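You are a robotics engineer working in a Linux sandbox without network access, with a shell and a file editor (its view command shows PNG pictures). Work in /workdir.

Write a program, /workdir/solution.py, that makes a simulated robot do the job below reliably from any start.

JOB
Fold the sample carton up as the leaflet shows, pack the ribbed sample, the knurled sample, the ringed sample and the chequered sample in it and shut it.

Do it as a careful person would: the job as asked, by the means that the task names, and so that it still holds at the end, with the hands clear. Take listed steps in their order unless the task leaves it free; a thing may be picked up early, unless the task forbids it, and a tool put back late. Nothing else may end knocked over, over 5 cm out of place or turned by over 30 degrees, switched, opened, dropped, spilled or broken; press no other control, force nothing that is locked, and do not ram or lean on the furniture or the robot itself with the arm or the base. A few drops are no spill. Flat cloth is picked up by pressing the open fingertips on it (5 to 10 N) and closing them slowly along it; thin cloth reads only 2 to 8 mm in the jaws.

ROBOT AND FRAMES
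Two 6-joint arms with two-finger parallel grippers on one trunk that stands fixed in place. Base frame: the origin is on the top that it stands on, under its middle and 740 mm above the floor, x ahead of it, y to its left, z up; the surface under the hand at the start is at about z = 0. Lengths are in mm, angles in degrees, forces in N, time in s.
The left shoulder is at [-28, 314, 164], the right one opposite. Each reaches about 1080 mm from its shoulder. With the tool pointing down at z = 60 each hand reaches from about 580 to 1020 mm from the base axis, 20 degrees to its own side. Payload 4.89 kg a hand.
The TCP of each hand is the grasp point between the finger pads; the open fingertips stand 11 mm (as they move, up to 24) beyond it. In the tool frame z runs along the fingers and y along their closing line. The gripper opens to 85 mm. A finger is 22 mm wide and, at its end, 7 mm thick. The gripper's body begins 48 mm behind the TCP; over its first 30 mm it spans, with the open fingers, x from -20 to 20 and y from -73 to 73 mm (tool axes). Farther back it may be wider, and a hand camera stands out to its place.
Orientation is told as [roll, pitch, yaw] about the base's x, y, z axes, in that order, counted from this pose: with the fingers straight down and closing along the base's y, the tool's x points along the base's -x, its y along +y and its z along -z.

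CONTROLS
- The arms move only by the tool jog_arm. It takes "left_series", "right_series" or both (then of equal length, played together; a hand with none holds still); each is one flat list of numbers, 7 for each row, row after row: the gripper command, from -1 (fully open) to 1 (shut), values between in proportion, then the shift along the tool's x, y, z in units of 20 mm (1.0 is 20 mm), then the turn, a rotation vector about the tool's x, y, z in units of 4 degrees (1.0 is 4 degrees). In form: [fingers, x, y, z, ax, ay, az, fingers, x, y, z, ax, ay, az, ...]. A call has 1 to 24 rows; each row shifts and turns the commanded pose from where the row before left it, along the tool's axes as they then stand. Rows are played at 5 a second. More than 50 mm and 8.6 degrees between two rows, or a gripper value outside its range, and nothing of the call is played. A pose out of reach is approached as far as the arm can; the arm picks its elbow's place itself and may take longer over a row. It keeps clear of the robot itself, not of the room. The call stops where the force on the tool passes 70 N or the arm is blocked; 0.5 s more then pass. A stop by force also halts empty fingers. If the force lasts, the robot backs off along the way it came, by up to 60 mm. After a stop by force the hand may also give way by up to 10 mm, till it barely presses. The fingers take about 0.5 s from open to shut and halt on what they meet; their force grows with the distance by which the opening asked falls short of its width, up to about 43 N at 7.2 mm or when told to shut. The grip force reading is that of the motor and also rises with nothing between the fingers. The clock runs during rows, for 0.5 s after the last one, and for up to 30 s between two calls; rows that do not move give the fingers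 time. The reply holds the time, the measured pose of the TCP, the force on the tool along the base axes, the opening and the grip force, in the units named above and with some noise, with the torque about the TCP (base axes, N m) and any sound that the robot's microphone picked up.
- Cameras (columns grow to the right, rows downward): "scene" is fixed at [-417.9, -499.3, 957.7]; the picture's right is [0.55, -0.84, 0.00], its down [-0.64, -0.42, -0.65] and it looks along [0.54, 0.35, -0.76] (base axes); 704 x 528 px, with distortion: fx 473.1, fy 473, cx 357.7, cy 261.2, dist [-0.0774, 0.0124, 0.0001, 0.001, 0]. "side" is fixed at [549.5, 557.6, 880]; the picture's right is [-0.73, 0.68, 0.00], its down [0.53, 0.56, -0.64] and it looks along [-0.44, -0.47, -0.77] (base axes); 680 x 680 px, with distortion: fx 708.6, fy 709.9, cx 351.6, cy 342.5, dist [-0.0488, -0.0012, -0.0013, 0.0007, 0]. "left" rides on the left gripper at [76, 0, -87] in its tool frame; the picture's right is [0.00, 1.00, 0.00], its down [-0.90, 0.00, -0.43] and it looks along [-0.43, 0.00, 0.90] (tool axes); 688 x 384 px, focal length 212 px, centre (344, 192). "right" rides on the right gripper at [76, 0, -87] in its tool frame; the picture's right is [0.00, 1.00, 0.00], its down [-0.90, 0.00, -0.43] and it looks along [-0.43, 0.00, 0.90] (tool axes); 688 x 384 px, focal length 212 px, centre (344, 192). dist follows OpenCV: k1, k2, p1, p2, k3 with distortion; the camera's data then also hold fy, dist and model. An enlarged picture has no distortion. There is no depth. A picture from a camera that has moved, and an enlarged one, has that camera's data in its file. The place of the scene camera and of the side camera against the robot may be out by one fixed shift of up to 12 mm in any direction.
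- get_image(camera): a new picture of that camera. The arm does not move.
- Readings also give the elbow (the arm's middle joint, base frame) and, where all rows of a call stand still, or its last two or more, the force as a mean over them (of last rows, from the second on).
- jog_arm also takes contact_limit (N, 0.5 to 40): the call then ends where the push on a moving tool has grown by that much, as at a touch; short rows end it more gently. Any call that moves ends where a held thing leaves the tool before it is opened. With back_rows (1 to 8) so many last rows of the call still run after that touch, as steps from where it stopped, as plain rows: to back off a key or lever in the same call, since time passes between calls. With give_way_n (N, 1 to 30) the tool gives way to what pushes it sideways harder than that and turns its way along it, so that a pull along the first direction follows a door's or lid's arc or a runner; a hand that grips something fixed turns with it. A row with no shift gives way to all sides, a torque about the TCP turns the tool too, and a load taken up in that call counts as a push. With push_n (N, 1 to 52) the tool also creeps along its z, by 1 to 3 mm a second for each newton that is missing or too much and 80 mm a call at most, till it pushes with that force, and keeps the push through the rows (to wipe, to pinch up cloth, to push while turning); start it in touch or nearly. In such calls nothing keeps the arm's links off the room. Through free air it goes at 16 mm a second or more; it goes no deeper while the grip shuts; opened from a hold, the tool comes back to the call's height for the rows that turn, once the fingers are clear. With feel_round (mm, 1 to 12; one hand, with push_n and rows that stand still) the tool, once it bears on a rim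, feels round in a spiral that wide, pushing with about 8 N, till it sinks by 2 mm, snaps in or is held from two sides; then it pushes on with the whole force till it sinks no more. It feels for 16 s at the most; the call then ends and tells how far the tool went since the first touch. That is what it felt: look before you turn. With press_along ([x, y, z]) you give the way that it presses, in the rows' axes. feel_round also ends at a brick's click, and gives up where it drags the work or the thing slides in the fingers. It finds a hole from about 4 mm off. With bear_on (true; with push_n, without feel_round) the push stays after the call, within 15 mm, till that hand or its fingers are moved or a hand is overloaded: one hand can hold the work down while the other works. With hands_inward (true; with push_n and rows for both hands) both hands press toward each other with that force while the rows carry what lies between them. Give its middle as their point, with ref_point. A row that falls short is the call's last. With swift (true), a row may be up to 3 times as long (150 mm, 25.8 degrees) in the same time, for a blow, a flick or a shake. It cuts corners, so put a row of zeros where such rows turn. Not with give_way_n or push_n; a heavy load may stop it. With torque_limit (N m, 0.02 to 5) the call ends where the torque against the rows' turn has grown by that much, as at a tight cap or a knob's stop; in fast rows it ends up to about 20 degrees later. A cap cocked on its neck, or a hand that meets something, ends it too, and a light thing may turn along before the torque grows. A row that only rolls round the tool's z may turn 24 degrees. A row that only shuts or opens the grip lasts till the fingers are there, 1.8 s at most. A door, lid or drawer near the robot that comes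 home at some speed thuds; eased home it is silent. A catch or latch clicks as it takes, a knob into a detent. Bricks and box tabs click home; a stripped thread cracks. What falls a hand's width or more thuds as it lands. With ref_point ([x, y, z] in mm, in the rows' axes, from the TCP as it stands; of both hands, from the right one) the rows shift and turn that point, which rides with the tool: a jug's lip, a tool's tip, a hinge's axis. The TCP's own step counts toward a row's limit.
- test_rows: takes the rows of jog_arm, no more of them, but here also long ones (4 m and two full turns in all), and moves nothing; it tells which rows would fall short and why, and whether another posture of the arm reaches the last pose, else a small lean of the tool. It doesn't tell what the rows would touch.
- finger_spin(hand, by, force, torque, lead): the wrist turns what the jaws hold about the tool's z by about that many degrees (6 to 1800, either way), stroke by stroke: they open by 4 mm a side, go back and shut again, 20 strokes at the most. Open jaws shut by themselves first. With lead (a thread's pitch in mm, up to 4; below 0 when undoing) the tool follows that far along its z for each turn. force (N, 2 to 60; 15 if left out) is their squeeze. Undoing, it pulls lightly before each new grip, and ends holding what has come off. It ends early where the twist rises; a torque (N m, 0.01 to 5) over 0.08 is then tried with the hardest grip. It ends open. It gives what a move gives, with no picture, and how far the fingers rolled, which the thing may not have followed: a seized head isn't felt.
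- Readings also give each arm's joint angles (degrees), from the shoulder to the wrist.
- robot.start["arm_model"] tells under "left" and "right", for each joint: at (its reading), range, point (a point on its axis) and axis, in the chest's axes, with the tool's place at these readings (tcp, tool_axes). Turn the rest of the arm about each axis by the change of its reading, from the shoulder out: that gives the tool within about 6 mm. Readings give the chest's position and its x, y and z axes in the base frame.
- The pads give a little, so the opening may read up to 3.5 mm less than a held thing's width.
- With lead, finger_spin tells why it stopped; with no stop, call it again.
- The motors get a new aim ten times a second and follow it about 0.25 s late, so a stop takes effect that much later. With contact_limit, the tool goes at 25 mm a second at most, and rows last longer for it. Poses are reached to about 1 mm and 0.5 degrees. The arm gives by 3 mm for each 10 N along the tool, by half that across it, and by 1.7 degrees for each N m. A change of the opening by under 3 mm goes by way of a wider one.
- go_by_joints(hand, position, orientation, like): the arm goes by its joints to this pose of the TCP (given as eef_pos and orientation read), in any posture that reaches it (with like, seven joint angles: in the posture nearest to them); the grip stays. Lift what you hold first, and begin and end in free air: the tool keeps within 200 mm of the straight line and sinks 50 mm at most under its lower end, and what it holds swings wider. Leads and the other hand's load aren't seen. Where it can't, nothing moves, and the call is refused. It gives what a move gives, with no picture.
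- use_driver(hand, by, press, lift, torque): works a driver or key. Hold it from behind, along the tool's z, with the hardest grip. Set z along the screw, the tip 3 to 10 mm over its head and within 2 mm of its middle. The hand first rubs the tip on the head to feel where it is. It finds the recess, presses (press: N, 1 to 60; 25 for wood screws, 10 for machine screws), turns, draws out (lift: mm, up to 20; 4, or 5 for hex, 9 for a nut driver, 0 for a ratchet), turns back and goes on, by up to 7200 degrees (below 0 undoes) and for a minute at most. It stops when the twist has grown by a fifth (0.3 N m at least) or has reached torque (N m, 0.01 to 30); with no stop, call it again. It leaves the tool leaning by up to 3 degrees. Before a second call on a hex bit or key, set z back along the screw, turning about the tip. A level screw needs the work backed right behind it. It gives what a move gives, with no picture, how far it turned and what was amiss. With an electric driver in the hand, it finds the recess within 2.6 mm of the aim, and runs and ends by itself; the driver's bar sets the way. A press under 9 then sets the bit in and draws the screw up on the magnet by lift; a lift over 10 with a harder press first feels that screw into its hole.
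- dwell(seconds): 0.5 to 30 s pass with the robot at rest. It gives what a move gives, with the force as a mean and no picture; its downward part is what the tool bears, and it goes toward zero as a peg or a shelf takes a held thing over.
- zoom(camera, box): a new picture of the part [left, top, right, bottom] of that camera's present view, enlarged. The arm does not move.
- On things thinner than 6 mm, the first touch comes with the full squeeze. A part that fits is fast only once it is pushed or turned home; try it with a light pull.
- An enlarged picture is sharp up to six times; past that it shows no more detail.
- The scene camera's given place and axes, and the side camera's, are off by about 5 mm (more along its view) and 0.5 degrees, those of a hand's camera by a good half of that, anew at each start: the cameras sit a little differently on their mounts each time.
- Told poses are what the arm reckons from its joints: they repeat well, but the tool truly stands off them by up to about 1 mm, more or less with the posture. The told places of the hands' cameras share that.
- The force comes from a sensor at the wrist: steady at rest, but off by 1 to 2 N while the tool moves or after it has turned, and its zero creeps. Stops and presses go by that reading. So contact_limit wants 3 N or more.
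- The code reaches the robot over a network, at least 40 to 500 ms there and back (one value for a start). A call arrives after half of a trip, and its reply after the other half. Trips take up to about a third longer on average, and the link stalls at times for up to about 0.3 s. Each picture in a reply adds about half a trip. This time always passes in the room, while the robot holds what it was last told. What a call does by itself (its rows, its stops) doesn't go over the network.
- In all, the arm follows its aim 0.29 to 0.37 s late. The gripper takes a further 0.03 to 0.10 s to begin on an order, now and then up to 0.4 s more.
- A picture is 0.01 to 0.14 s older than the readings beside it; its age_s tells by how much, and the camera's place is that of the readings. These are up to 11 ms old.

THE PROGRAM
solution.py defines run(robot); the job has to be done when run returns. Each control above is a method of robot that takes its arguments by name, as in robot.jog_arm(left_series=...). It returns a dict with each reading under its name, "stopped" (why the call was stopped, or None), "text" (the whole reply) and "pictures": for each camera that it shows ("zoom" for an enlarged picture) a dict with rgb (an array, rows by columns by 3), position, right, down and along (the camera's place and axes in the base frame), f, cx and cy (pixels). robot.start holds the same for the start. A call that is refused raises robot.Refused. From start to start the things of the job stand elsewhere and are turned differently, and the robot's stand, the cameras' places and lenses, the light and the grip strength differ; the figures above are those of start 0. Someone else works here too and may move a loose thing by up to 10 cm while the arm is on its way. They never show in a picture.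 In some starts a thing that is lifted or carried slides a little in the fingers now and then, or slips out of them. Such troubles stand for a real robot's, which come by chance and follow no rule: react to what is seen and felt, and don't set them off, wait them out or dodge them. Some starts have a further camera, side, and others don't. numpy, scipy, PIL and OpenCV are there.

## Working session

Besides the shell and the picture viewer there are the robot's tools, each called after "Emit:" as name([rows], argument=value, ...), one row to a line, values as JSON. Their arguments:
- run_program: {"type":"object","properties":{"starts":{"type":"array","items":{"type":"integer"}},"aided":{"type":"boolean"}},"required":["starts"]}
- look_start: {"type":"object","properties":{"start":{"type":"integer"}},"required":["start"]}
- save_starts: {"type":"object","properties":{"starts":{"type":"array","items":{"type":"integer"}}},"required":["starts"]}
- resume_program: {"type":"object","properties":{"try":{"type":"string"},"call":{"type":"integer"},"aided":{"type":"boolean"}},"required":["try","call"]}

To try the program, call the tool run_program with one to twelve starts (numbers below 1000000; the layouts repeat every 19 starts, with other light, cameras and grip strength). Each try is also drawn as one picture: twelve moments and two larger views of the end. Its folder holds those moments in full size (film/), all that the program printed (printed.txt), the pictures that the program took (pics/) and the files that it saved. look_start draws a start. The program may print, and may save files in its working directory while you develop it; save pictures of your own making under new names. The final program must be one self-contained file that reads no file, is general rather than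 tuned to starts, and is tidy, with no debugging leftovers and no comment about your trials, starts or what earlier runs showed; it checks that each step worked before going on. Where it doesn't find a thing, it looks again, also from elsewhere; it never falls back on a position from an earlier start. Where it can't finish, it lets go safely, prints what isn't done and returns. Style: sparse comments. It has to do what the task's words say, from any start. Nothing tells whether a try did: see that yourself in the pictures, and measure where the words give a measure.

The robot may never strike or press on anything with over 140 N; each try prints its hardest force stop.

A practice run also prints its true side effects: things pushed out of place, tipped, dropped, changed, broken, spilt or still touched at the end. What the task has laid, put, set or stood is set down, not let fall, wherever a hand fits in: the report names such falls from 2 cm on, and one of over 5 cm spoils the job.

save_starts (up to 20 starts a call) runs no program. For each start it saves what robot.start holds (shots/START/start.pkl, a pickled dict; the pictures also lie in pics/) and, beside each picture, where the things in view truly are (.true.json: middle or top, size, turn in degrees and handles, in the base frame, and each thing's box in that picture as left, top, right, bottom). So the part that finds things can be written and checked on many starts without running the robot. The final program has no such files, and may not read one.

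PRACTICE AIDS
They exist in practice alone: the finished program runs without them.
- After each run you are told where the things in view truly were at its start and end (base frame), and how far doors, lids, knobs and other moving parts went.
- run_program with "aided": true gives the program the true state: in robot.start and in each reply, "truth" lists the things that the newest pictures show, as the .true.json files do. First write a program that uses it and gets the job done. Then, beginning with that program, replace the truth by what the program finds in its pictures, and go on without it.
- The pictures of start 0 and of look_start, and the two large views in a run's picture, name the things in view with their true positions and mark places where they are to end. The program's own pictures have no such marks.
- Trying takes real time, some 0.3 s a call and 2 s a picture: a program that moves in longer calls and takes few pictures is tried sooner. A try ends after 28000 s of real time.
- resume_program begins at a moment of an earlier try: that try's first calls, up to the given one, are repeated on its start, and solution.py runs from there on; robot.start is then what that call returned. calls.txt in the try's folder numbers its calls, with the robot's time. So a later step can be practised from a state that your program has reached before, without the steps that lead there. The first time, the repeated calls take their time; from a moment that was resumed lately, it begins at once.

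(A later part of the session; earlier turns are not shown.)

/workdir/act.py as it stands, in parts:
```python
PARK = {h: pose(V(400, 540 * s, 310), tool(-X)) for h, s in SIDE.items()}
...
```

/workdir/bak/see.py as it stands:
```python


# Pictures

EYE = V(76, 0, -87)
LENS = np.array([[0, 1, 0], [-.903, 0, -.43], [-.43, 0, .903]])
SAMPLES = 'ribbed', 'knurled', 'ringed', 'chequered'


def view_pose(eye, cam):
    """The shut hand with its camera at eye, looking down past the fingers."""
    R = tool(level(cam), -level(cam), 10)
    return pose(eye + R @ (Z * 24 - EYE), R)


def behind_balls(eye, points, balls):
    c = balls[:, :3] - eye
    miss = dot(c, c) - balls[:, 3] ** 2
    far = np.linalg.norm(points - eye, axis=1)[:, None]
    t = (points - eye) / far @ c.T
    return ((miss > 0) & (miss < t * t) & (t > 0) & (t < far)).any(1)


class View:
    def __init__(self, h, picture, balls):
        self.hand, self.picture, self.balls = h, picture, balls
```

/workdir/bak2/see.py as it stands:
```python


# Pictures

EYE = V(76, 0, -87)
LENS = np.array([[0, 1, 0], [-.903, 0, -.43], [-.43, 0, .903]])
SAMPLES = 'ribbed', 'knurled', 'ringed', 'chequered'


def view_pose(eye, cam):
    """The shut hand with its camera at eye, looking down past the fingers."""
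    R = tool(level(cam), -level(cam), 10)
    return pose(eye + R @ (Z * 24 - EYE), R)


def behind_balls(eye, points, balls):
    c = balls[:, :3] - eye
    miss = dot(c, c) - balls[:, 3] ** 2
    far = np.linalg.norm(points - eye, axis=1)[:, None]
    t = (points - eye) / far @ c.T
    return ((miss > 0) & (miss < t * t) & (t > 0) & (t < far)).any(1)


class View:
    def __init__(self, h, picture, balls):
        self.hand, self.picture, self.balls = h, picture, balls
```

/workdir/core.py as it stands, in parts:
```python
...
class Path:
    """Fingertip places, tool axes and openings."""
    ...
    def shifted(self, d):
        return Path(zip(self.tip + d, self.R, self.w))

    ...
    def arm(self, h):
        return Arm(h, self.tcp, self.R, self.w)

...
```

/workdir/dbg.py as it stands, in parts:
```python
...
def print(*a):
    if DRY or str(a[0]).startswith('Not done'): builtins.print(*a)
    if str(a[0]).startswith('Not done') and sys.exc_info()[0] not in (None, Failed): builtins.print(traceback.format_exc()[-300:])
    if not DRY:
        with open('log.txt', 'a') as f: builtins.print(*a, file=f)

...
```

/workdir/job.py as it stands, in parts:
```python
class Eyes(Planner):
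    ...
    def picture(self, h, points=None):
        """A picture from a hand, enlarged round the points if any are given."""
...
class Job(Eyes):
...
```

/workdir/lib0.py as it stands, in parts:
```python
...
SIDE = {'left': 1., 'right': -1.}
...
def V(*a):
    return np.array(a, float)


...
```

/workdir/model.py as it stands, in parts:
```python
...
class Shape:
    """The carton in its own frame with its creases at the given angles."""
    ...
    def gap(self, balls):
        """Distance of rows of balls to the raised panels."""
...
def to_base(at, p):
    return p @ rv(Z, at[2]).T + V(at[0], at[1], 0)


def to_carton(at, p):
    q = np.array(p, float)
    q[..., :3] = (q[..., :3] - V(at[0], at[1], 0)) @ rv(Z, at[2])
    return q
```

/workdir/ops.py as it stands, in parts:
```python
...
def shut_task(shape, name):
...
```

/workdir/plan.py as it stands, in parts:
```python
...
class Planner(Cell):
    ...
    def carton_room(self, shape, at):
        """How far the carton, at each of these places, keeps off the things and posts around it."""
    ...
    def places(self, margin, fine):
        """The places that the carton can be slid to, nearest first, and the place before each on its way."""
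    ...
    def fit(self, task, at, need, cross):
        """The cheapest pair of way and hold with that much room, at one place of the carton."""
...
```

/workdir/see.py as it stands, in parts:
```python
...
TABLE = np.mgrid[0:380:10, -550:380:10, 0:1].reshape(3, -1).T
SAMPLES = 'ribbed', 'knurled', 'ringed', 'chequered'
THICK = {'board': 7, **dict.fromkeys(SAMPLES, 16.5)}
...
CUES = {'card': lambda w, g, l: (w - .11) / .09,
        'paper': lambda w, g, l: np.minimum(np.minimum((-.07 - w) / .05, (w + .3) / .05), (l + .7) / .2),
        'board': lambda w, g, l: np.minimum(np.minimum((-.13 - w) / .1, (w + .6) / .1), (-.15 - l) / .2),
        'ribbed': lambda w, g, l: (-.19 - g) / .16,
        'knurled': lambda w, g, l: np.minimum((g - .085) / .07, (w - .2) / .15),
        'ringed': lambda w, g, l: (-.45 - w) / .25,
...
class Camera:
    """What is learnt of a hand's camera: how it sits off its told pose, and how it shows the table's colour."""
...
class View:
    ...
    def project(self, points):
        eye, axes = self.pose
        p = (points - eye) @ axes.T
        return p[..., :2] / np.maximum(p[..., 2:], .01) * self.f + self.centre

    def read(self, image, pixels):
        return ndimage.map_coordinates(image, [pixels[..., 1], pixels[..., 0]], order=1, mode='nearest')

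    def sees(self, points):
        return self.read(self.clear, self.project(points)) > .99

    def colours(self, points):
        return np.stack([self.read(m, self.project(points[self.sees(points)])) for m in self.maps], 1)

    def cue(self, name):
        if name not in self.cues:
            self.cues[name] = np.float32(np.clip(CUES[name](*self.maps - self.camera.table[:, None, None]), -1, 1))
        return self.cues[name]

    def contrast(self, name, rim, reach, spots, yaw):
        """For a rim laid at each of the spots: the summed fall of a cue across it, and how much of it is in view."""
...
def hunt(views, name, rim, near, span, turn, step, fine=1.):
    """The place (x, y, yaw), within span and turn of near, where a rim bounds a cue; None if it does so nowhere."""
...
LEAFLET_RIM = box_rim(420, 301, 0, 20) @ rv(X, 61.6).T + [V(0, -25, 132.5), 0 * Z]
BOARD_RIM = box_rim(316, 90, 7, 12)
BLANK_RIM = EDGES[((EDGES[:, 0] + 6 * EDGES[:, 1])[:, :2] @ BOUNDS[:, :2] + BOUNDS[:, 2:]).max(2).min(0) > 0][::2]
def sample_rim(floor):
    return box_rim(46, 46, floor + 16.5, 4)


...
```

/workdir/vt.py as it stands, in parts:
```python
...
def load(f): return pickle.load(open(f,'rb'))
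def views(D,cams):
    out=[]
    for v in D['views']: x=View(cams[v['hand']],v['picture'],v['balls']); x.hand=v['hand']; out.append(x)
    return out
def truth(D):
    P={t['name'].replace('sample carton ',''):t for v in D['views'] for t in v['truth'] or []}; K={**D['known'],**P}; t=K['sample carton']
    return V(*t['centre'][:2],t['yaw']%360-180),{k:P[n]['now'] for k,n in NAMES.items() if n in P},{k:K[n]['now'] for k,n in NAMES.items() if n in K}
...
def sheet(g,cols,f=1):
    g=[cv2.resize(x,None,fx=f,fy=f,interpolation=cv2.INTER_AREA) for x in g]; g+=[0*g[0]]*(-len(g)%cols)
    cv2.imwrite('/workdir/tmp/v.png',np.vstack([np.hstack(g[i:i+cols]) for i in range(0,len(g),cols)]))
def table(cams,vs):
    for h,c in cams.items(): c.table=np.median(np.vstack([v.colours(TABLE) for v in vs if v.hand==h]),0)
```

View /workdir/tmp/v.png

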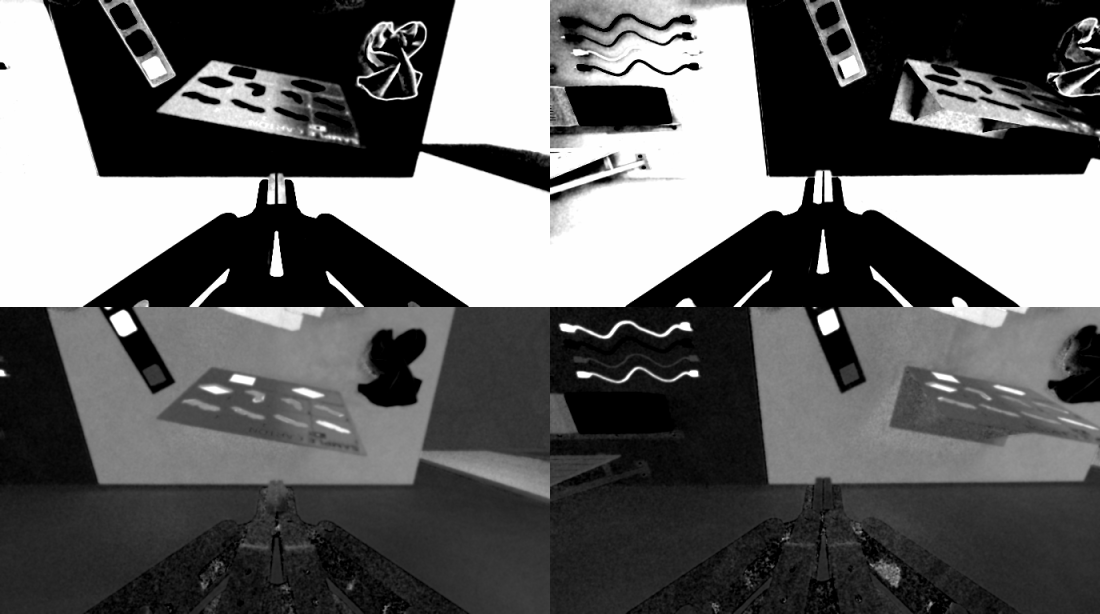

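```bash
cd /workdir; cat > tmp/s3.py <<'E'
exec(open('/workdir/vt.py').read())
old=CUES['paper']
new=lambda w,g,l: np.minimum(np.minimum((-.04-w+.03*l)/.035,(w+.3)/.05),(l+.7)/.2)
for f in sorted(glob.glob('runs/06[23]_start*/d0[01][09]_stock.pkl')):
    D=load(f); cams={h:Camera() for h in SIDE}; out=[]
    t=[v for k,v in D['known'].items() if 'leaf' in k][0]; at=V(*t['centre'][:2],t['yaw'])
    vs=views(D,cams); table(cams,vs)
    def sc(name,rim,at,r=1.7):
        tot=np.sum([v.contrast(name,rim,r,V(*at[:2],0)[None],at[2]) for v in vs],0)[:,0]; return tot[0]/tot[1]
    for c in (old,new):
        CUES['paper']=c
        for v in vs: v.cues={}
        L=hunt(vs,'paper',LEAFLET_RIM,V(400,0,-90),(200,400),90,20,3)
        out+=[None if L is None else '%s %.2f'%((L-at).round(),sc('paper',LEAFLET_RIM,L))]
    P=hunt(vs, 'card', BLANK_RIM, V(210, 50, 0), (240, 400), 180, 16, 2); out+=['card %.2f'%sc('card',BLANK_RIM,P,1.4)]
    col=[hunt(vs, name, sample_rim(7), V(250, -100, 0), (300, 500), 45, 12, 3) for name in SAMPLES[:3]]
    B=hunt(vs,'board',BOARD_RIM,np.median(col,0),(130,130),90,9,3); out+=['board %.2f'%sc('board',BOARD_RIM,B,1.6)]
    for n in SAMPLES:
        a=hunt(vs,n,sample_rim(7),B,(220,220),45,8,2); out+=[n[:3]+(' %.2f'%sc(n,sample_rim(7),a,1.4) if a is not None else ' none')]
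    print(f[9:16],*out)
E
OMP_NUM_THREADS=1 python3 tmp/s3.py
```

```text
start55 [ 5. -4.  0.] 0.57 [ 0. -2. -1.] 0.58 card 0.94 board 0.74 rib 0.89 knu 0.86 rin 0.88 che 0.78
start56 [8. 1. 1.] 0.64 [ 2. -2.  1.] 0.71 card 0.97 board 0.77 rib 0.97 knu 0.89 rin 0.88 che 0.83
start57 [-2. -4.  1.] 0.50 [-5. -4.  1.] 0.65 card 0.91 board 0.80 rib 0.97 knu 0.96 rin 0.92 che 0.93
start58 [-0.  0.  0.] 0.52 [-3. -2.  1.] 0.63 card 0.91 board 0.66 rib 0.96 knu 0.95 rin 0.92 che 0.76
start59 [1. 0. 0.] 0.55 [-2.  0.  0.] 0.65 card 0.88 board 0.65 rib 0.90 knu 0.93 rin 0.90 che 0.76
start60 [-5. -0.  0.] 0.50 [-8. -0.  0.] 0.62 card 0.86 board 0.60 rib 0.99 knu 0.95 rin 0.78 che 0.76
start61 [-2. -0. -0.] 0.52 [-2. -0. -0.] 0.65 card 0.88 board 0.83 rib 0.88 knu 0.89 rin 0.90 che 0.86
start62 [ 2. -1. -1.] 0.48 [-2. -1.  0.] 0.57 card 0.86 board 0.88 rib 0.92 knu 0.95 rin 0.93 che 0.87
start63 [2. 0. 0.] 0.55 [-0.  0.  1.] 0.52 card 0.82 board 0.82 rib 0.89 knu 0.91 rin 0.84 che 0.70
start64 [-5.  1. -0.] 0.48 [-8.  1. -0.] 0.55 card 0.94 board 0.69 rib 0.97 knu 0.96 rin 0.95 che 0.54
start65 [ 0. -3. -0.] 0.47 [-5. -0.  1.] 0.53 card 0.86 board 0.75 rib 0.83 knu 0.84 rin 0.86 che 0.89
start66 [ 4. -5.  0.] 0.56 [-1. -2. -1.] 0.65 card 0.94 board 0.83 rib 0.95 knu 0.93 rin 0.94 che 0.84
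start67 [-0. -0.  1.] 0.57 [-0. -3.  1.] 0.65 card 0.82 board 0.73 rib 0.85 knu 0.84 rin 0.86 che 0.98
start68 [ 2. -3. -0.] 0.52 [-0. -3. -0.] 0.62 card 0.91 board 0.77 rib 0.92 knu 0.94 rin 0.88 che 0.88
start69 [ 6.  4. -1.] 0.54 [ 0. -3.  0.] 0.58 card 0.90 board 0.77 rib 0.88 knu 0.90 rin 0.84 che 0.80
start70 [-5.  0.  0.] 0.48 [-8. -2.  1.] 0.56 card 0.82 board 0.58 rib 0.87 knu 0.87 rin 0.83 che 0.74
start71 [ 3. -6. -0.] 0.54 [ 3. -4. -0.] 0.64 card 0.95 board 0.86 rib 0.99 knu 0.95 rin 0.94 che 0.87
start72 [-1. -1.  1.] 0.55 [-6. -1. -0.] 0.54 card 0.81 board 0.61 rib 0.72 knu 0.77 rin 0.82 che 0.61
start73 [4. 4. 0.] 0.52 [2. 1. 1.] 0.58 card 0.87 board 0.81 rib 0.98 knu 0.81 rin 0.73 che 0.79
start74 [-2. -2.  0.] 0.48 [-5. -2.  0.] 0.60 card 0.90 board 0.75 rib 0.96 knu 0.96 rin 0.89 che 0.81
start75 [ 2. -4. -1.] 0.58 [ 0. -6. -0.] 0.62 card 0.83 board 0.58 rib 0.98 knu 0.88 rin 0.84 che 0.76
start76 None [-2. -3.  1.] 0.51 card 0.90 board 0.88 rib 0.97 knu 0.90 rin 0.90 che 0.93
start77 [-3. -4.  0.] 0.40 [-6. -4.  0.] 0.57 card 0.90 board 0.66 rib 0.84 knu 0.79 rin 0.76 che 0.67
start78 [1. 0. 1.] 0.49 [-4.  0.  0.] 0.63 card 0.87 board 0.73 rib 0.91 knu 0.88 rin 0.89 che 0.87
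```

```bash
cd /workdir; python3 - <<'E'
import re
s=open('see.py').read()
s=s.replace("np.minimum(np.minimum((-.07 - w) / .05, (w + .3) / .05), (l + .7) / .2)","np.minimum(np.minimum((.03 * l - .04 - w) / .035, (w + .3) / .05), (l + .7) / .2)")
open('see.py','w').write(s)
E
cat > tmp/s4.py <<'E'
exec(open('/workdir/vt.py').read())
g=[]
for n in (64,72,77,75):
    f=sorted(glob.glob('runs/06[23]_start%d/d0[01][09]_stock.pkl'%n))[0]
    D=load(f); cams={h:Camera() for h in SIDE}; vs=views(D,cams); table(cams,vs)
    t=D['known']['chequered sample']; row=[]
    for v in vs:
        x,y=np.int32(v.project(V(*t['centre']))); 
        crop=lambda im: cv2.resize(cv2.getRectSubPix(im,(60,60),(float(x),float(y))),(140,140),interpolation=cv2.INTER_NEAREST)
        g+=[crop(np.ascontiguousarray(v.picture['rgb'][...,::-1])),crop(np.uint8(np.repeat((v.cue('chequered')[...,None]+1)*127*(.5+.5*v.clear[...,None]),3,2)))]
        p=to_base((*t['centre'][:2],t['yaw']),sample_rim(7)[:,0]-4*sample_rim(7)[:,1]); q=to_base((*t['centre'][:2],t['yaw']),sample_rim(7)[:,0]+5*sample_rim(7)[:,1])
        if v.sees(p).any(): print(n,np.median(v.colours(p)-v.camera.table,0).round(2).tolist(),np.median(v.colours(q)-v.camera.table,0).round(2).tolist())
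sheet(g,8)
E
OMP_NUM_THREADS=1 python3 tmp/s4.py
```

```text
64 [-0.15000000596046448, -0.019999999552965164, 0.33000001311302185] [-0.18000000715255737, -0.029999999329447746, -0.10999999940395355]
72 [-0.17000000178813934, -0.029999999329447746, 0.14000000059604645] [-0.25, -0.05000000074505806, -0.8500000238418579]
72 [-0.25, -0.05000000074505806, -0.8199999928474426] [-0.2800000011920929, -0.05000000074505806, -0.8100000023841858]
72 [-0.1599999964237213, -0.029999999329447746, 0.30000001192092896] [-0.2199999988079071, -0.03999999910593033, -0.38999998569488525]
72 [-0.2199999988079071, -0.03999999910593033, -0.4000000059604645] [-0.27000001072883606, -0.05000000074505806, -0.4099999964237213]
77 [-0.11999999731779099, -0.009999999776482582, 0.4099999964237213] [-0.09000000357627869, -0.019999999552965164, 0.20999999344348907]
77 [-0.12999999523162842, -0.019999999552965164, 0.4099999964237213] [-0.25, -0.03999999910593033, -0.4399999976158142]
77 [-0.1599999964237213, -0.029999999329447746, -0.3199999928474426] [-0.05999999865889549, -0.019999999552965164, -0.12999999523162842]
75 [-0.1599999964237213, -0.029999999329447746, 0.09000000357627869] [-0.18000000715255737, -0.03999999910593033, -0.44999998807907104]
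75 [-0.15000000596046448, -0.019999999552965164, 0.1899999976158142] [-0.23999999463558197, -0.03999999910593033, -0.7200000286102295]
75 [-0.1599999964237213, -0.029999999329447746, -0.009999999776482582] [-0.18000000715255737, -0.029999999329447746, -0.4099999964237213]
75 [-0.15000000596046448, -0.019999999552965164, 0.2199999988079071] [-0.23000000417232513, -0.03999999910593033, -0.6499999761581421]
```

View /workdir/tmp/v.png

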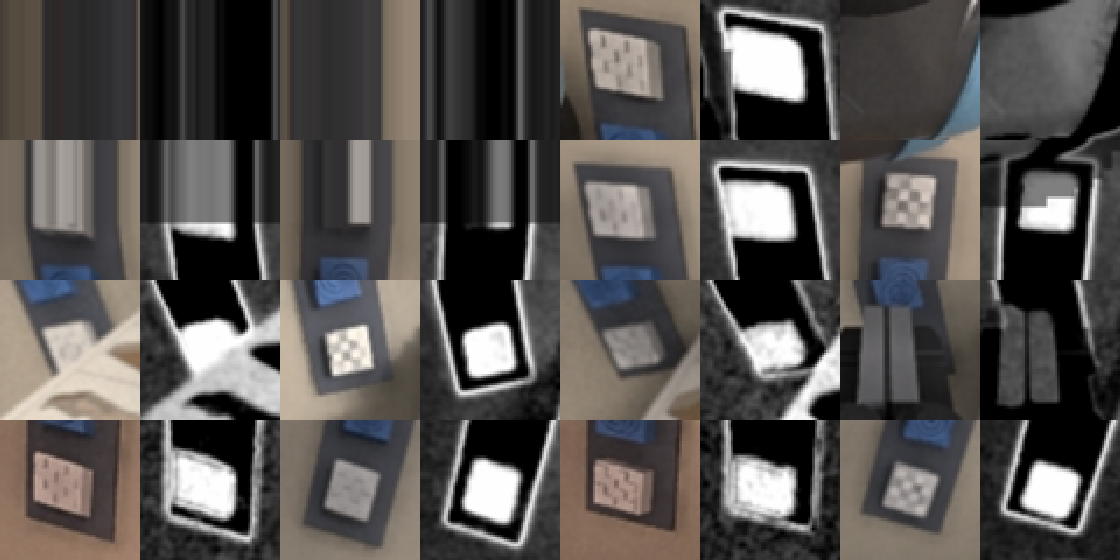

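```bash
cd /workdir; sed -n '8,22p' runs/063_start75/log.txt | cut -c1-170; echo ...; sed -n '96,160p' runs/063_start75/log.txt | cut -c1-150; echo == 77; sed -n '56,62p' runs/063_start77/log.txt | cut -c1-170
```

```text
[31 t48]   sample knurled True [ 113.  -235.8  -18.6    7. ] err [-2.  -0.8 -0.6  0. ]
[31 t48]   sample ringed True [ 185.5 -255.8  -15.4    7. ] err [-2.5 -0.8 -1.4  0. ]
[31 t48]   sample chequered True [ 259.  -275.2  -20.8    7. ] err [-3.   0.8 -3.8  0. ]
[31 t48] stock True [[452.0, 108.0, -78.0], [144.0, -246.0, -15.0]] cpu 1
[34 t52] look r 0.98 [ 28.  202.4  10.5] moved [ 0. -0.  0.] err [-1.   1.4 -0.5]  Fmax 6 cpu 0
[34 t52] plan ('side', 1) right [ 68.  182.4  10.5] cost 0 room 33 legs 3 cpu 0
   STOP 42 stopped in row 6 (left hand): the force on the tool passed its limit at 70 N (the readings
Trying again: stopped in row 6 (left hand): the force on the tool passed its limit at 70 N (the readings are from after the stop); the commanded pose is now the measured 
[46 t73] look l 0.99 [ 45.6 194.4   9.8] moved [18. -8. -1.] err [-0.4  1.4 -0.2] ls=1/0 lfe=-0 lbe=0/0 rs=0/0 rfe=0/0 rbe=-1/0 Fmax 19 cpu 3
[46 t73] plan ('side', 1) left [105.6 194.4   9.8] cost 0 room 21 legs 4 cpu 1
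[57 t93] look l 0.98 [ 89.5 194.    7.9] moved [-16.  -0.  -2.] err [-0.5  2.  -0.1] ls=2/0 lfe=-0 lbe=0/0 rs=0/0 rfe=1/0 rbe=-27/0 Fmax 20 cpu 4
[57 t93] plan ('side', 1) right [ 89.5 194.    7.9] cost 0 room 31 legs 1 cpu 0
[71 t119]   bear [-0.7  0.5 -0.2] 15 N
[80 t149] look l 0.98 [ 88.2 192.1   7.6] moved [-1. -2. -0.] err [-1.8  2.1 -0.4] ls=87/87 lfe=-13/-13 lbe=-13/-13 rs=2/0 rfe=0 rbe=-3/0 Fmax 15 cpu 4
[80 t149] plan ('side', -1) left [128.2 192.1  22.6] cost 0 room 19 legs 3 cpu 0
...
    ~ 329 l [-51, 88, 58] F[-7, -3, -2] w0.0  fw=90 iw=108 wt=70 
    ~ 330 l [-51, 88, 56] F[-9, -4, 2] w0.0  fw=90 iw=108 wt=70 
    ~ 331 l [-51, 87, 56] F[-11, -3, 10] w0.0  fw=90 iw=108 wt=70 
    ~ 332 l [-51, 87, 55] F[-16, -1, 18] w0.0  fw=90 iw=108 wt=70 
    ~ 333 l [-51, 87, 55] F[-17, -4, 27] w0.0  fw=90 iw=108 wt=70 
    ~ 334 l [-51, 87, 55] F[-19, -4, 34] w0.0  fw=90 iw=108 wt=70 
    ~ 335 l [-51, 87, 55] F[-21, -4, 44] w0.0  fw=90 iw=108 wt=70 
    ~ 336 l [-52, 88, 64] F[-7, -3, -3] w0.0  fw=90 iw=108 wt=70 
    ~ 337 r [42, 83, 23] F[0, 0, 0] w10.2  fw=90 iw=108 wt=70 
    ~ 338 r [42, 83, 23] F[0, 0, 0] w15.4  fw=89 iw=102 wt=68 
    ~ 339 l [-51, 88, 58] F[-7, -4, -1] w0.0  fw=89 iw=102 wt=68 
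    ~ 340 l [-51, 88, 57] F[-9, -4, 3] w0.0  fw=89 iw=99 wt=71 
    ~ 341 l [-51, 88, 56] F[-11, -4, 10] w0.0  fw=89 iw=96 wt=75 
    ~ 342 l [-51, 88, 55] F[-13, -6, 18] w0.0  fw=89 iw=96 wt=75 
    ~ 343 l [-51, 87, 55] F[-16, -5, 28] w0.0  fw=89 iw=95 wt=75 
    ~ 344 l [-51, 88, 55] F[-18, -4, 34] w0.0  fw=89 iw=95 wt=75 
    ~ 345 l [-50, 88, 55] F[-21, -3, 45] w0.0  fw=89 iw=95 wt=76 
    ~ 346 l [-52, 88, 65] F[-7, -3, -2] w0.0  fw=89 iw=95 wt=75 
    ~ 347 r [42, 83, 23] F[0, 0, 2] w12.8  fw=90 iw=104 wt=71 
    ~ 349 l [-52, 92, 70] F[-7, -3, -2] w0.0  fw=90 iw=104 wt=70 
    ~ 350 r [42, 83, 23] F[0, 1, 2] w12.5  fw=90 iw=105 wt=70 
    ~ 351 l [-52, 91, 61] F[-8, -2, 2] w0.0  fw=90 iw=105 wt=70 
    ~ 352 l [-51, 91, 61] F[-9, -2, 8] w0.0  fw=90 iw=105 wt=70 
    ~ 353 l [-51, 91, 61] F[-13, -1, 18] w0.0  fw=90 iw=105 wt=70 
    ~ 354 l [-51, 91, 61] F[-15, -3, 28] w0.0  fw=90 iw=105 wt=70 
    ~ 355 l [-51, 91, 61] F[-17, -2, 38] w0.0  fw=90 iw=105 wt=70 
    ~ 356 l [-51, 91, 61] F[-18, 0, 48] w0.0  fw=90 iw=105 wt=70 
    ~ 357 l [-52, 91, 66] F[-7, -4, -2] w0.0  fw=90 iw=106 wt=70 
    ~ 358 r [42, 83, 23] F[2, 0, 2] w11.5  fw=90 iw=106 wt=70 
    ~ 359 r [42, 82, 22] F[0, 0, -1] w14.7  fw=89 iw=102 wt=69 
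    ~ 360 l [-52, 92, 61] F[-8, -4, 0] w0.0  fw=89 iw=102 wt=69 
    ~ 361 l [-51, 91, 60] F[-9, -4, 5] w0.0  fw=89 iw=97 wt=74 
    ~ 362 l [-51, 91, 60] F[-10, -6, 14] w0.0  fw=89 iw=97 wt=74 
    ~ 363 l [-51, 90, 59] F[-12, -6, 22] w0.0  fw=89 iw=97 wt=74 
    ~ 364 l [-50, 90, 59] F[-10, -6, 29] w0.0  fw=89 iw=97 wt=74 
    ~ 365 l [-50, 90, 58] F[-12, -8, 38] w0.0  fw=89 iw=96 wt=75 
    ~ 366 l [-52, 92, 67] F[-7, -3, -2] w0.0  fw=89 iw=97 wt=74 
    ~ 367 r [42, 83, 23] F[0, -1, 0] w9.9  fw=90 iw=109 wt=70 
    ~ 368 r [42, 83, 24] F[0, 0, 0] w34.6  fw=90 iw=109 wt=70 
    ~ 369 r [57, 83, 82] F[1, 0, -1] w34.6  fw=90 iw=109 wt=70 
Trying again: the tabs do not click home
[376 t767] look l 0.99 [ 70.8 168.4 -55.3] moved [-0. -0. -0.] err [-0.2  0.4 -0.3] fw=91 wt=48/70 iw=21/109 ls=89/89 lfe=83 lbe=83/85 rs=89/89 rfe=94
[376 t767] plan front right [ 70.8 168.4 -55.3] cost 30 room 25 legs 1 cpu 1
  > roll_front right {'left': ([-45.0, -30.0, 4.0], [-0.2, 0.2, -1.0]), 'right': ([42.0, 59.0, 75.0], [-0.5, 0.0, -0.9])}
    ~ 386 l [-44, -32, 4] F[-5, 1, 41] w0.0 r [42, 80, 24] F[-2, -9, 3] w9.9 MOVED [ 2. -3. -1.] fw=90 iw=108 wt=70 
    ~ 387 l [-42, -34, 24] F[0, 0, 0] w0.0 MOVED [3. 0. 0.] fw=90 iw=109 wt=70 
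    ~ 389 l [-57, 92, 70] F[-1, 1, 0] w0.0 MOVED [ 3. -0.  0.] fw=90 iw=109 wt=70 
    ~ 390 r [42, 83, 24] F[-1, 0, 0] w10.2 MOVED [ 3. -0.  0.] fw=90 iw=109 wt=70 
    ~ 391 l [-58, 92, 62] F[0, 0, 0] w0.0 MOVED [ 3. -0.  0.] fw=90 iw=109 wt=70 
    ~ 392 l [-57, 91, 60] F[-2, 1, 6] w0.0 MOVED [ 3. -0.  0.] fw=90 iw=109 wt=70 
    ~ 393 l [-57, 91, 59] F[-5, 2, 15] w0.0 MOVED [ 3. -0.  0.] fw=90 iw=109 wt=70 
    ~ 394 l [-57, 91, 60] F[-7, 2, 25] w0.0 MOVED [3. 0. 0.] fw=90 iw=109 wt=70 
    ~ 395 l [-57, 91, 59] F[-9, 2, 36] w0.0 MOVED [3. 0. 0.] fw=90 iw=109 wt=70 
    ~ 396 l [-57, 91, 59] F[-8, 1, 46] w0.0 MOVED [ 4. -0.  0.] fw=90 iw=109 wt=70 
    ~ 397 l [-59, 92, 67] F[-1, 1, 0] w0.0 MOVED [ 3. -0.  0.] fw=90 iw=109 wt=69 
    ~ 398 r [42, 83, 24] F[-1, 0, 0] w10.2 MOVED [ 3. -0.  0.] fw=90 iw=109 wt=69 
    ~ 399 r [42, 83, 24] F[-1, 0, 0] w14.7 MOVED [3. 2. 0.] fw=89 iw=103 wt=68 
    ~ 400 l [-58, 92, 62] F[0, -1, 0] w0.0 MOVED [3. 2. 0.] fw=89 iw=103 wt=68 
    ~ 401 l [-58, 92, 60] F[-2, 0, 5] w0.0 MOVED [3. 2. 0.] fw=89 iw=99 wt=73 
    ~ 402 l [-58, 92, 59] F[-5, 1, 14] w0.0 MOVED [3. 2. 0.] fw=89 iw=99 wt=73 
    ~ 403 l [-58, 92, 59] F[-7, 1, 21] w0.0 MOVED [4. 1. 0.] fw=89 iw=98 wt=73 
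    ~ 404 l [-58, 91, 59] F[-9, 1, 33] w0.0 MOVED [4. 1. 0.] fw=89 iw=98 wt=74 
    ~ 405 l [-58, 91, 59] F[-8, 1, 43] w0.0 MOVED [4. 1. 0.] fw=89 iw=98 wt=74 
    ~ 406 l [-59, 92, 67] F[0, 0, -1] w0.0 MOVED [3. 2. 0.] fw=89 iw=98 wt=74 
    ~ 407 r [42, 83, 24] F[-1, 1, 0] w10.9 MOVED [3. 0. 0.] fw=90 iw=108 wt=70 
== 77
[248 t597] plan flap right [190.9 153.7 -15. ] cost 30 room 29 legs 9 cpu 2
[259 t620] look l 1.00 [190.7 153.3 -15. ] moved [-0. -0. -0.] err [-0.3 -0.7 -0. ] lf=-2 Fmax 2 cpu 1
[259 t620] plan flap right [190.7 153.3 -15. ] cost 15 room 6 legs 1 cpu 0
Trying again: the edge is not felt where it was seen
[286 t667] look l 1.00 [191.2 153.1 -15.1] moved [ 0. -0. -0.] err [ 0.2  0.1 -0.1] lf=-2 Fmax 8 cpu 1
[286 t667] plan flap right [191.2 153.1 -15.1] cost 30 room 30 legs 1 cpu 0
[299 t690]   bear [-0.6  0.8 -1.5] 14 N
```

```bash
cd /workdir; sed -n '70,112p' runs/063_start78/log.txt | cut -c1-150; echo == 71; sed -n '138,160p' runs/063_start71/log.txt | cut -c1-150
```

```text
    ~ 294 l [-52, 86, 57] F[-2, 2, 10] w0.0  fw=90 iw=109 wt=70 
    ~ 295 l [-51, 86, 57] F[-4, 1, 16] w0.0  fw=90 iw=109 wt=70 
    ~ 296 l [-51, 86, 56] F[-3, 1, 23] w0.0  fw=90 iw=109 wt=70 
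    ~ 297 l [-51, 86, 56] F[-6, 2, 33] w0.0  fw=90 iw=109 wt=70 
    ~ 298 l [-51, 86, 56] F[-8, 3, 40] w0.0  fw=90 iw=109 wt=70 
    ~ 299 l [-51, 86, 56] F[-11, 3, 52] w0.0  fw=90 iw=109 wt=70 
    ~ 300 l [-52, 87, 63] F[-1, 3, 1] w0.0  fw=90 iw=109 wt=69 
    ~ 301 r [42, 83, 19] F[0, 0, 0] w10.0  fw=90 iw=109 wt=69 
    ~ 302 r [42, 83, 19] F[0, 0, 0] w14.8 MOVED [-0.  3. -0.] fw=89 iw=103 wt=68 
    ~ 303 l [-52, 87, 59] F[0, 2, 1] w0.0 MOVED [-0.  3. -0.] fw=89 iw=103 wt=68 
    ~ 304 l [-52, 87, 57] F[-1, 2, 6] w0.0 MOVED [-0.  3. -0.] fw=89 iw=101 wt=70 
    ~ 305 l [-52, 87, 56] F[-3, 0, 14] w0.0 MOVED [-0.  3. -0.] fw=89 iw=98 wt=74 
    ~ 306 l [-52, 87, 56] F[-6, 0, 22] w0.0 MOVED [-0.  3. -0.] fw=89 iw=97 wt=74 
    ~ 307 l [-51, 87, 56] F[-9, 2, 32] w0.0 MOVED [ 1.  2. -0.] fw=89 iw=97 wt=74 
    ~ 308 l [-51, 87, 56] F[-12, 3, 42] w0.0 MOVED [ 1.  2. -0.] fw=89 iw=97 wt=74 
    ~ 309 l [-52, 88, 64] F[0, 2, 1] w0.0 MOVED [-0.  3. -0.] fw=89 iw=97 wt=74 
   STOP 310 stopped in row 3 (right hand): the held thing left the tool; the commanded pose is now the
    ~ 311 r [42, 83, 20] F[0, 1, 1] w9.2  fw=90 iw=110 wt=70 
    ~ 312 r [42, 83, 21] F[0, 0, 1] w34.8 MOVED [0. 5. 1.] fw=87 iw=88 wt=63 
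    ~ 313 r [44, 83, 72] F[0, 6, -24] w33.2 MOVED [ 6. 13. -2.] fw=84 iw=80 wt=55 
Trying again: the tabs do not click home
   SHORT 319 the right arm fell short {'left': [89.8, -31.2, 131.8, 108.5, 96.2, -141.6], 'right': [-42.3, -23.8, 108.9, 85.2, 90.9, -41.0]} []
[327 t708] look l 1.00 [ 89.7 152.5 -52.2] moved [ 6.  2. -1.] err [-1.3  0.5 -0.2] fw=50 wt=61 iw=50/65 ls=88/88 lfe=91 lbe=81/85 rs=88/88 rfe=91/86 
[327 t708] plan front right [ 89.7 152.5 -52.2] cost 15 room 24 legs 1 cpu 1
  > roll_front right {'left': ([-45.0, -0.0, 3.0], [-0.0, 0.3, -1.0]), 'right': ([42.0, 91.0, 73.0], [-0.3, 0.0, -1.0])}
    ~ 337 l [-44, -2, 2] F[-5, -1, 39] w0.0 r [42, 82, 22] F[0, -5, 1] w9.2 MOVED [ 2. -1. -1.] fw=90 iw=110 wt=70 
    ~ 338 l [-46, -5, 22] F[0, 0, -1] w0.0 MOVED [3. 1. 0.] fw=90 iw=110 wt=70 
    ~ 340 l [-28, 88, 68] F[1, 0, 0] w0.0 MOVED [3. 1. 0.] fw=90 iw=110 wt=70 
    ~ 341 r [41, 84, 22] F[-1, 0, 0] w9.2 MOVED [3. 1. 0.] fw=90 iw=110 wt=70 
    ~ 342 l [-28, 88, 59] F[0, -1, 0] w0.0 MOVED [3. 1. 0.] fw=90 iw=110 wt=70 
    ~ 343 l [-28, 87, 57] F[-1, -1, 5] w0.0 MOVED [3. 1. 0.] fw=90 iw=109 wt=71 
    ~ 344 l [-28, 87, 56] F[-2, 0, 11] w0.0 MOVED [3. 1. 0.] fw=90 iw=101 wt=79 
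   heard 345 click, click
    ~ 345 l [-28, 87, 55] F[-5, 0, 18] w0.0 MOVED [3. 1. 0.] fw=90 iw=100 wt=80 
    ~ 346 l [-28, 87, 55] F[-7, -2, 26] w0.0 MOVED [3. 1. 0.] fw=90 iw=100 wt=80 
    ~ 347 l [-28, 88, 65] F[0, -1, -1] w0.0 MOVED [3. 1. 0.] fw=90 iw=100 wt=80 
    ~ 348 r [42, 83, 22] F[-1, -1, 0] w9.6 MOVED [3. 1. 0.] fw=90 iw=100 wt=80 
    ~ 349 r [42, 83, 23] F[-1, 0, 0] w34.4 MOVED [3. 1. 0.] fw=90 iw=100 wt=79 
    ~ 350 r [58, 83, 81] F[-1, 0, 0] w34.4 MOVED [3. 1. 0.] fw=90 iw=100 wt=79 
[355 t763] look l 1.00 [ 90.9 150.3 -52.3] moved [ 1. -2. -0.] err [-1.1 -0.7 -0.3] fw=90 wt=80/79 iw=100/100 ls=90/89 lfe=90 lbe=85/85 rs=90/89 rfe=9
[355 t763] plan flap right [110.9 170.3   7.7] cost 0 room 23 legs 9 cpu 2
[366 t787] look l 1.00 [109.9 170.8   7.8] moved [-1.  0.  0.] err [-1.1 -0.2 -0.2] lf=-2 Fmax 4 cpu 1
[366 t787] plan flap right [109.9 170.8   7.8] cost 0 room 23 legs 1 cpu 0
== 71
[475 t1152]   sample chequered True [ 265.  -216.     7.8    7. ] err [-1.  -1.   0.8  0. ]
    ~ 476 l [105, -364, 39] F[-1, -1, 9] w64.0   
    ~ 477 l [104, -364, 17] F[0, 0, 0] w64.0   
    ~ 478 l [104, -365, 13] F[0, -1, 2] w46.4   
    ~ 479 l [105, -365, 32] F[0, 0, 0] w46.4   
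   STOP 481 stopped in row 7 (left hand): the held thing left the tool; the commanded pose is now the 
    ~ 481 l [129, -343, 92] F[0, 1, -1] w36.0   stopped in row 7 (left hand): the held thing left 
Trying again: stopped in row 7 (left hand): the held thing left the tool; the commanded pose is now the measured one
[487 t1175] look r 1.00 [201.8 156.1  -6.4] moved [-0. -0. -0.] err [-0.2 -0.9 -0.4] wt=80/91 Fmax 9 cpu 0
[487 t1175]   sample ribbed True [-41.1 -10.1   3. ] err [-1.2 -0.4  1.8  0. ]
[487 t1175]   sample knurled True [43.1  1.8  3. ] err [-1.2 -0.9 -0.4  0. ]
[487 t1175]   sample ringed True [ 12.1 -49.5   3. ] err [ 0.3 -0.4 -0.4  0. ]
[490 t1180]   sample chequered True [ 268.  -212.5    9.9    7. ] err [0.  0.5 0.9 0. ]
  > pack_sample chequered {'left': ([154.0, 403.0, 310.0], [-0.0, -0.0, -1.0]), 'right': ([159.0, -362.0, 207.0], [-0.2, -0.0, -1.0])}
[490 t1180] plan chequered left [201.8 156.1  -6.4] [ 0.  -0.3 -1. ] legs 1 cpu 0
    ~ 493 l [106, -360, 77] F[0, 0, 1] w64.3 r [275, -670, 310] F[-1, -1, 3] w0.0   
[494 t1191]   sample chequered True [ 267.  -213.5    9.9    7. ] err [-1.  -0.5  0.9  0. ]
    ~ 495 l [106, -361, 39] F[-1, 0, 0] w64.3   
    ~ 496 l [107, -361, 16] F[1, -1, 0] w64.3   
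    ~ 497 l [107, -363, 12] F[0, 0, 1] w46.0   
    ~ 498 l [107, -363, 32] F[0, 0, 0] w46.0   
    ~ 501 l [-11, 47, 81] F[2, 1, -10] w46.0   
    ~ 503 l [-11, 48, 38] F[1, 1, -9] w46.0   
```

```bash
cd /workdir; cat > tmp/jb.py <<'E'
exec(open('/workdir/vt.py').read())
class Stub:
    start=pickle.load(open('/workdir/shots/0/start.pkl','rb'))
def job(f):
    D=load(f); b=Job(Stub()); b.blocks=D['blocks']; b.samples=dict(D['samples']); b.latched=D['latched']; b.at=dict(PARK)
    r=D['more'].get('result'); b.place,b.shape=(r[1],Shape(r[2])) if r else (D['place'],Shape(D['folds']))
    for h,(e,t) in D['cams'].items(): b.cameras[h].error,b.cameras[h].table=e,t
    return b,D
E
cat > tmp/s5.py <<'E'
exec(open('/workdir/tmp/jb.py').read())
b,D=job('runs/063_start70/d496_spot.pkl'); p=Path([D['views'][0]['at']['right']])
print('70 pick: gap to carton on the way down',[round(float(b.shape.gap(to_carton(b.place,p.shifted(-Z*z).arm('right').end))[0]),1) for z in (0,15,30,45,62)], b.shape['back'])
b,D=job('runs/063_start70/d591_look.pkl'); t=shut_task(b.shape,'lid')
print(b.place,b.shape['back'],'room now',b.carton_room(b.shape,b.place),[b.carton_room(s,b.place) for s in t.shapes])
for kind in ((9,1),(1,2),(1,1)):
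    g,o,_=b.places(*kind); print(kind,len(o),g[o].min(0),g[o].max(0))
print('low',[round(w['path'].tip[0,2]) for w in t.ways][:6])
for at in ((150,100,20),(190,140,0),(166,70,39)): print(at,b.fit(t,V(*at),4,500) is not None)
for f in sorted(glob.glob('runs/063_start67/d[34]*_look.pkl'))[-10:]:
    D=load(f); print(f[-13:-9],'flap',truth(D)[2].get('flap'),round(D['more']['result'][2].get('flap',0)),end=' | ')
E
OMP_NUM_THREADS=1 python3 tmp/s5.py; sed -n '160,186p' runs/063_start75/log.txt | cut -c1-130 | grep -E "heard|F\[.*, (1|2)[0-9]\]"
```

```text
70 pick: gap to carton on the way down [2.1, -2.7, -1.2, -3.3, 1.3] 31.543267602553197
[ 57.7 187.2  36.4] 22.217289617961697 room now [18.2] [array([12.6]), array([1.2]), array([6.4]), array([6.3]), array([2.8]), array([2.5]), array([2.2]), array([2.3])]
(9, 1) 75 [17.7  7.2 -8.6] [217.7 287.2  51.4]
(1, 2) 1072 [ 17.7 -12.8 -46.1] [237.7 337.2  58.9]
(1, 1) 133 [ 17.7 -12.8 -38.6] [217.7 327.2  51.4]
low [7, 7, 7, 7, 7, 7]
(150, 100, 20) False
(190, 140, 0) False
(166, 70, 39) True
d376 flap 55.2 61 | d387 flap 55.2 61 | d405 flap 54.9 61 | d406 flap 54.9 57 | d409 flap 54.9 58 | d420 flap 54.9 59 | d439 flap -8.1 -6 | d457 flap -6.0 -10 | d476 flap -6.0 -10 | d498 flap -6.0 -11 |     ~ 412 l [-28, 91, 61] F[-2, 1, 10] w0.0 MOVED [3. 0. 0.] fw=90 iw=108 wt=70 
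    ~ 413 l [-28, 91, 60] F[-5, 1, 17] w0.0 MOVED [3. 0. 0.] fw=90 iw=108 wt=70 
    ~ 414 l [-27, 91, 60] F[-5, 4, 26] w0.0 MOVED [ 4. -0.  0.] fw=90 iw=108 wt=70 
    ~ 422 l [-28, 91, 60] F[-3, -2, 12] w0.0 MOVED [4. 1. 0.] fw=89 iw=97 wt=74 
    ~ 423 l [-27, 91, 59] F[-4, -2, 21] w0.0 MOVED [4. 1. 0.] fw=89 iw=97 wt=74 
    ~ 424 l [-27, 90, 58] F[-6, -3, 28] w0.0 MOVED [4. 1. 0.] fw=89 iw=97 wt=74 
    ~ 434 l [-28, 92, 57] F[-5, 1, 18] w0.0 MOVED [3. 0. 0.] fw=90 iw=109 wt=70 
    ~ 435 l [-27, 93, 57] F[-7, 1, 24] w0.0 MOVED [3. 0. 0.] fw=90 iw=109 wt=70 
```

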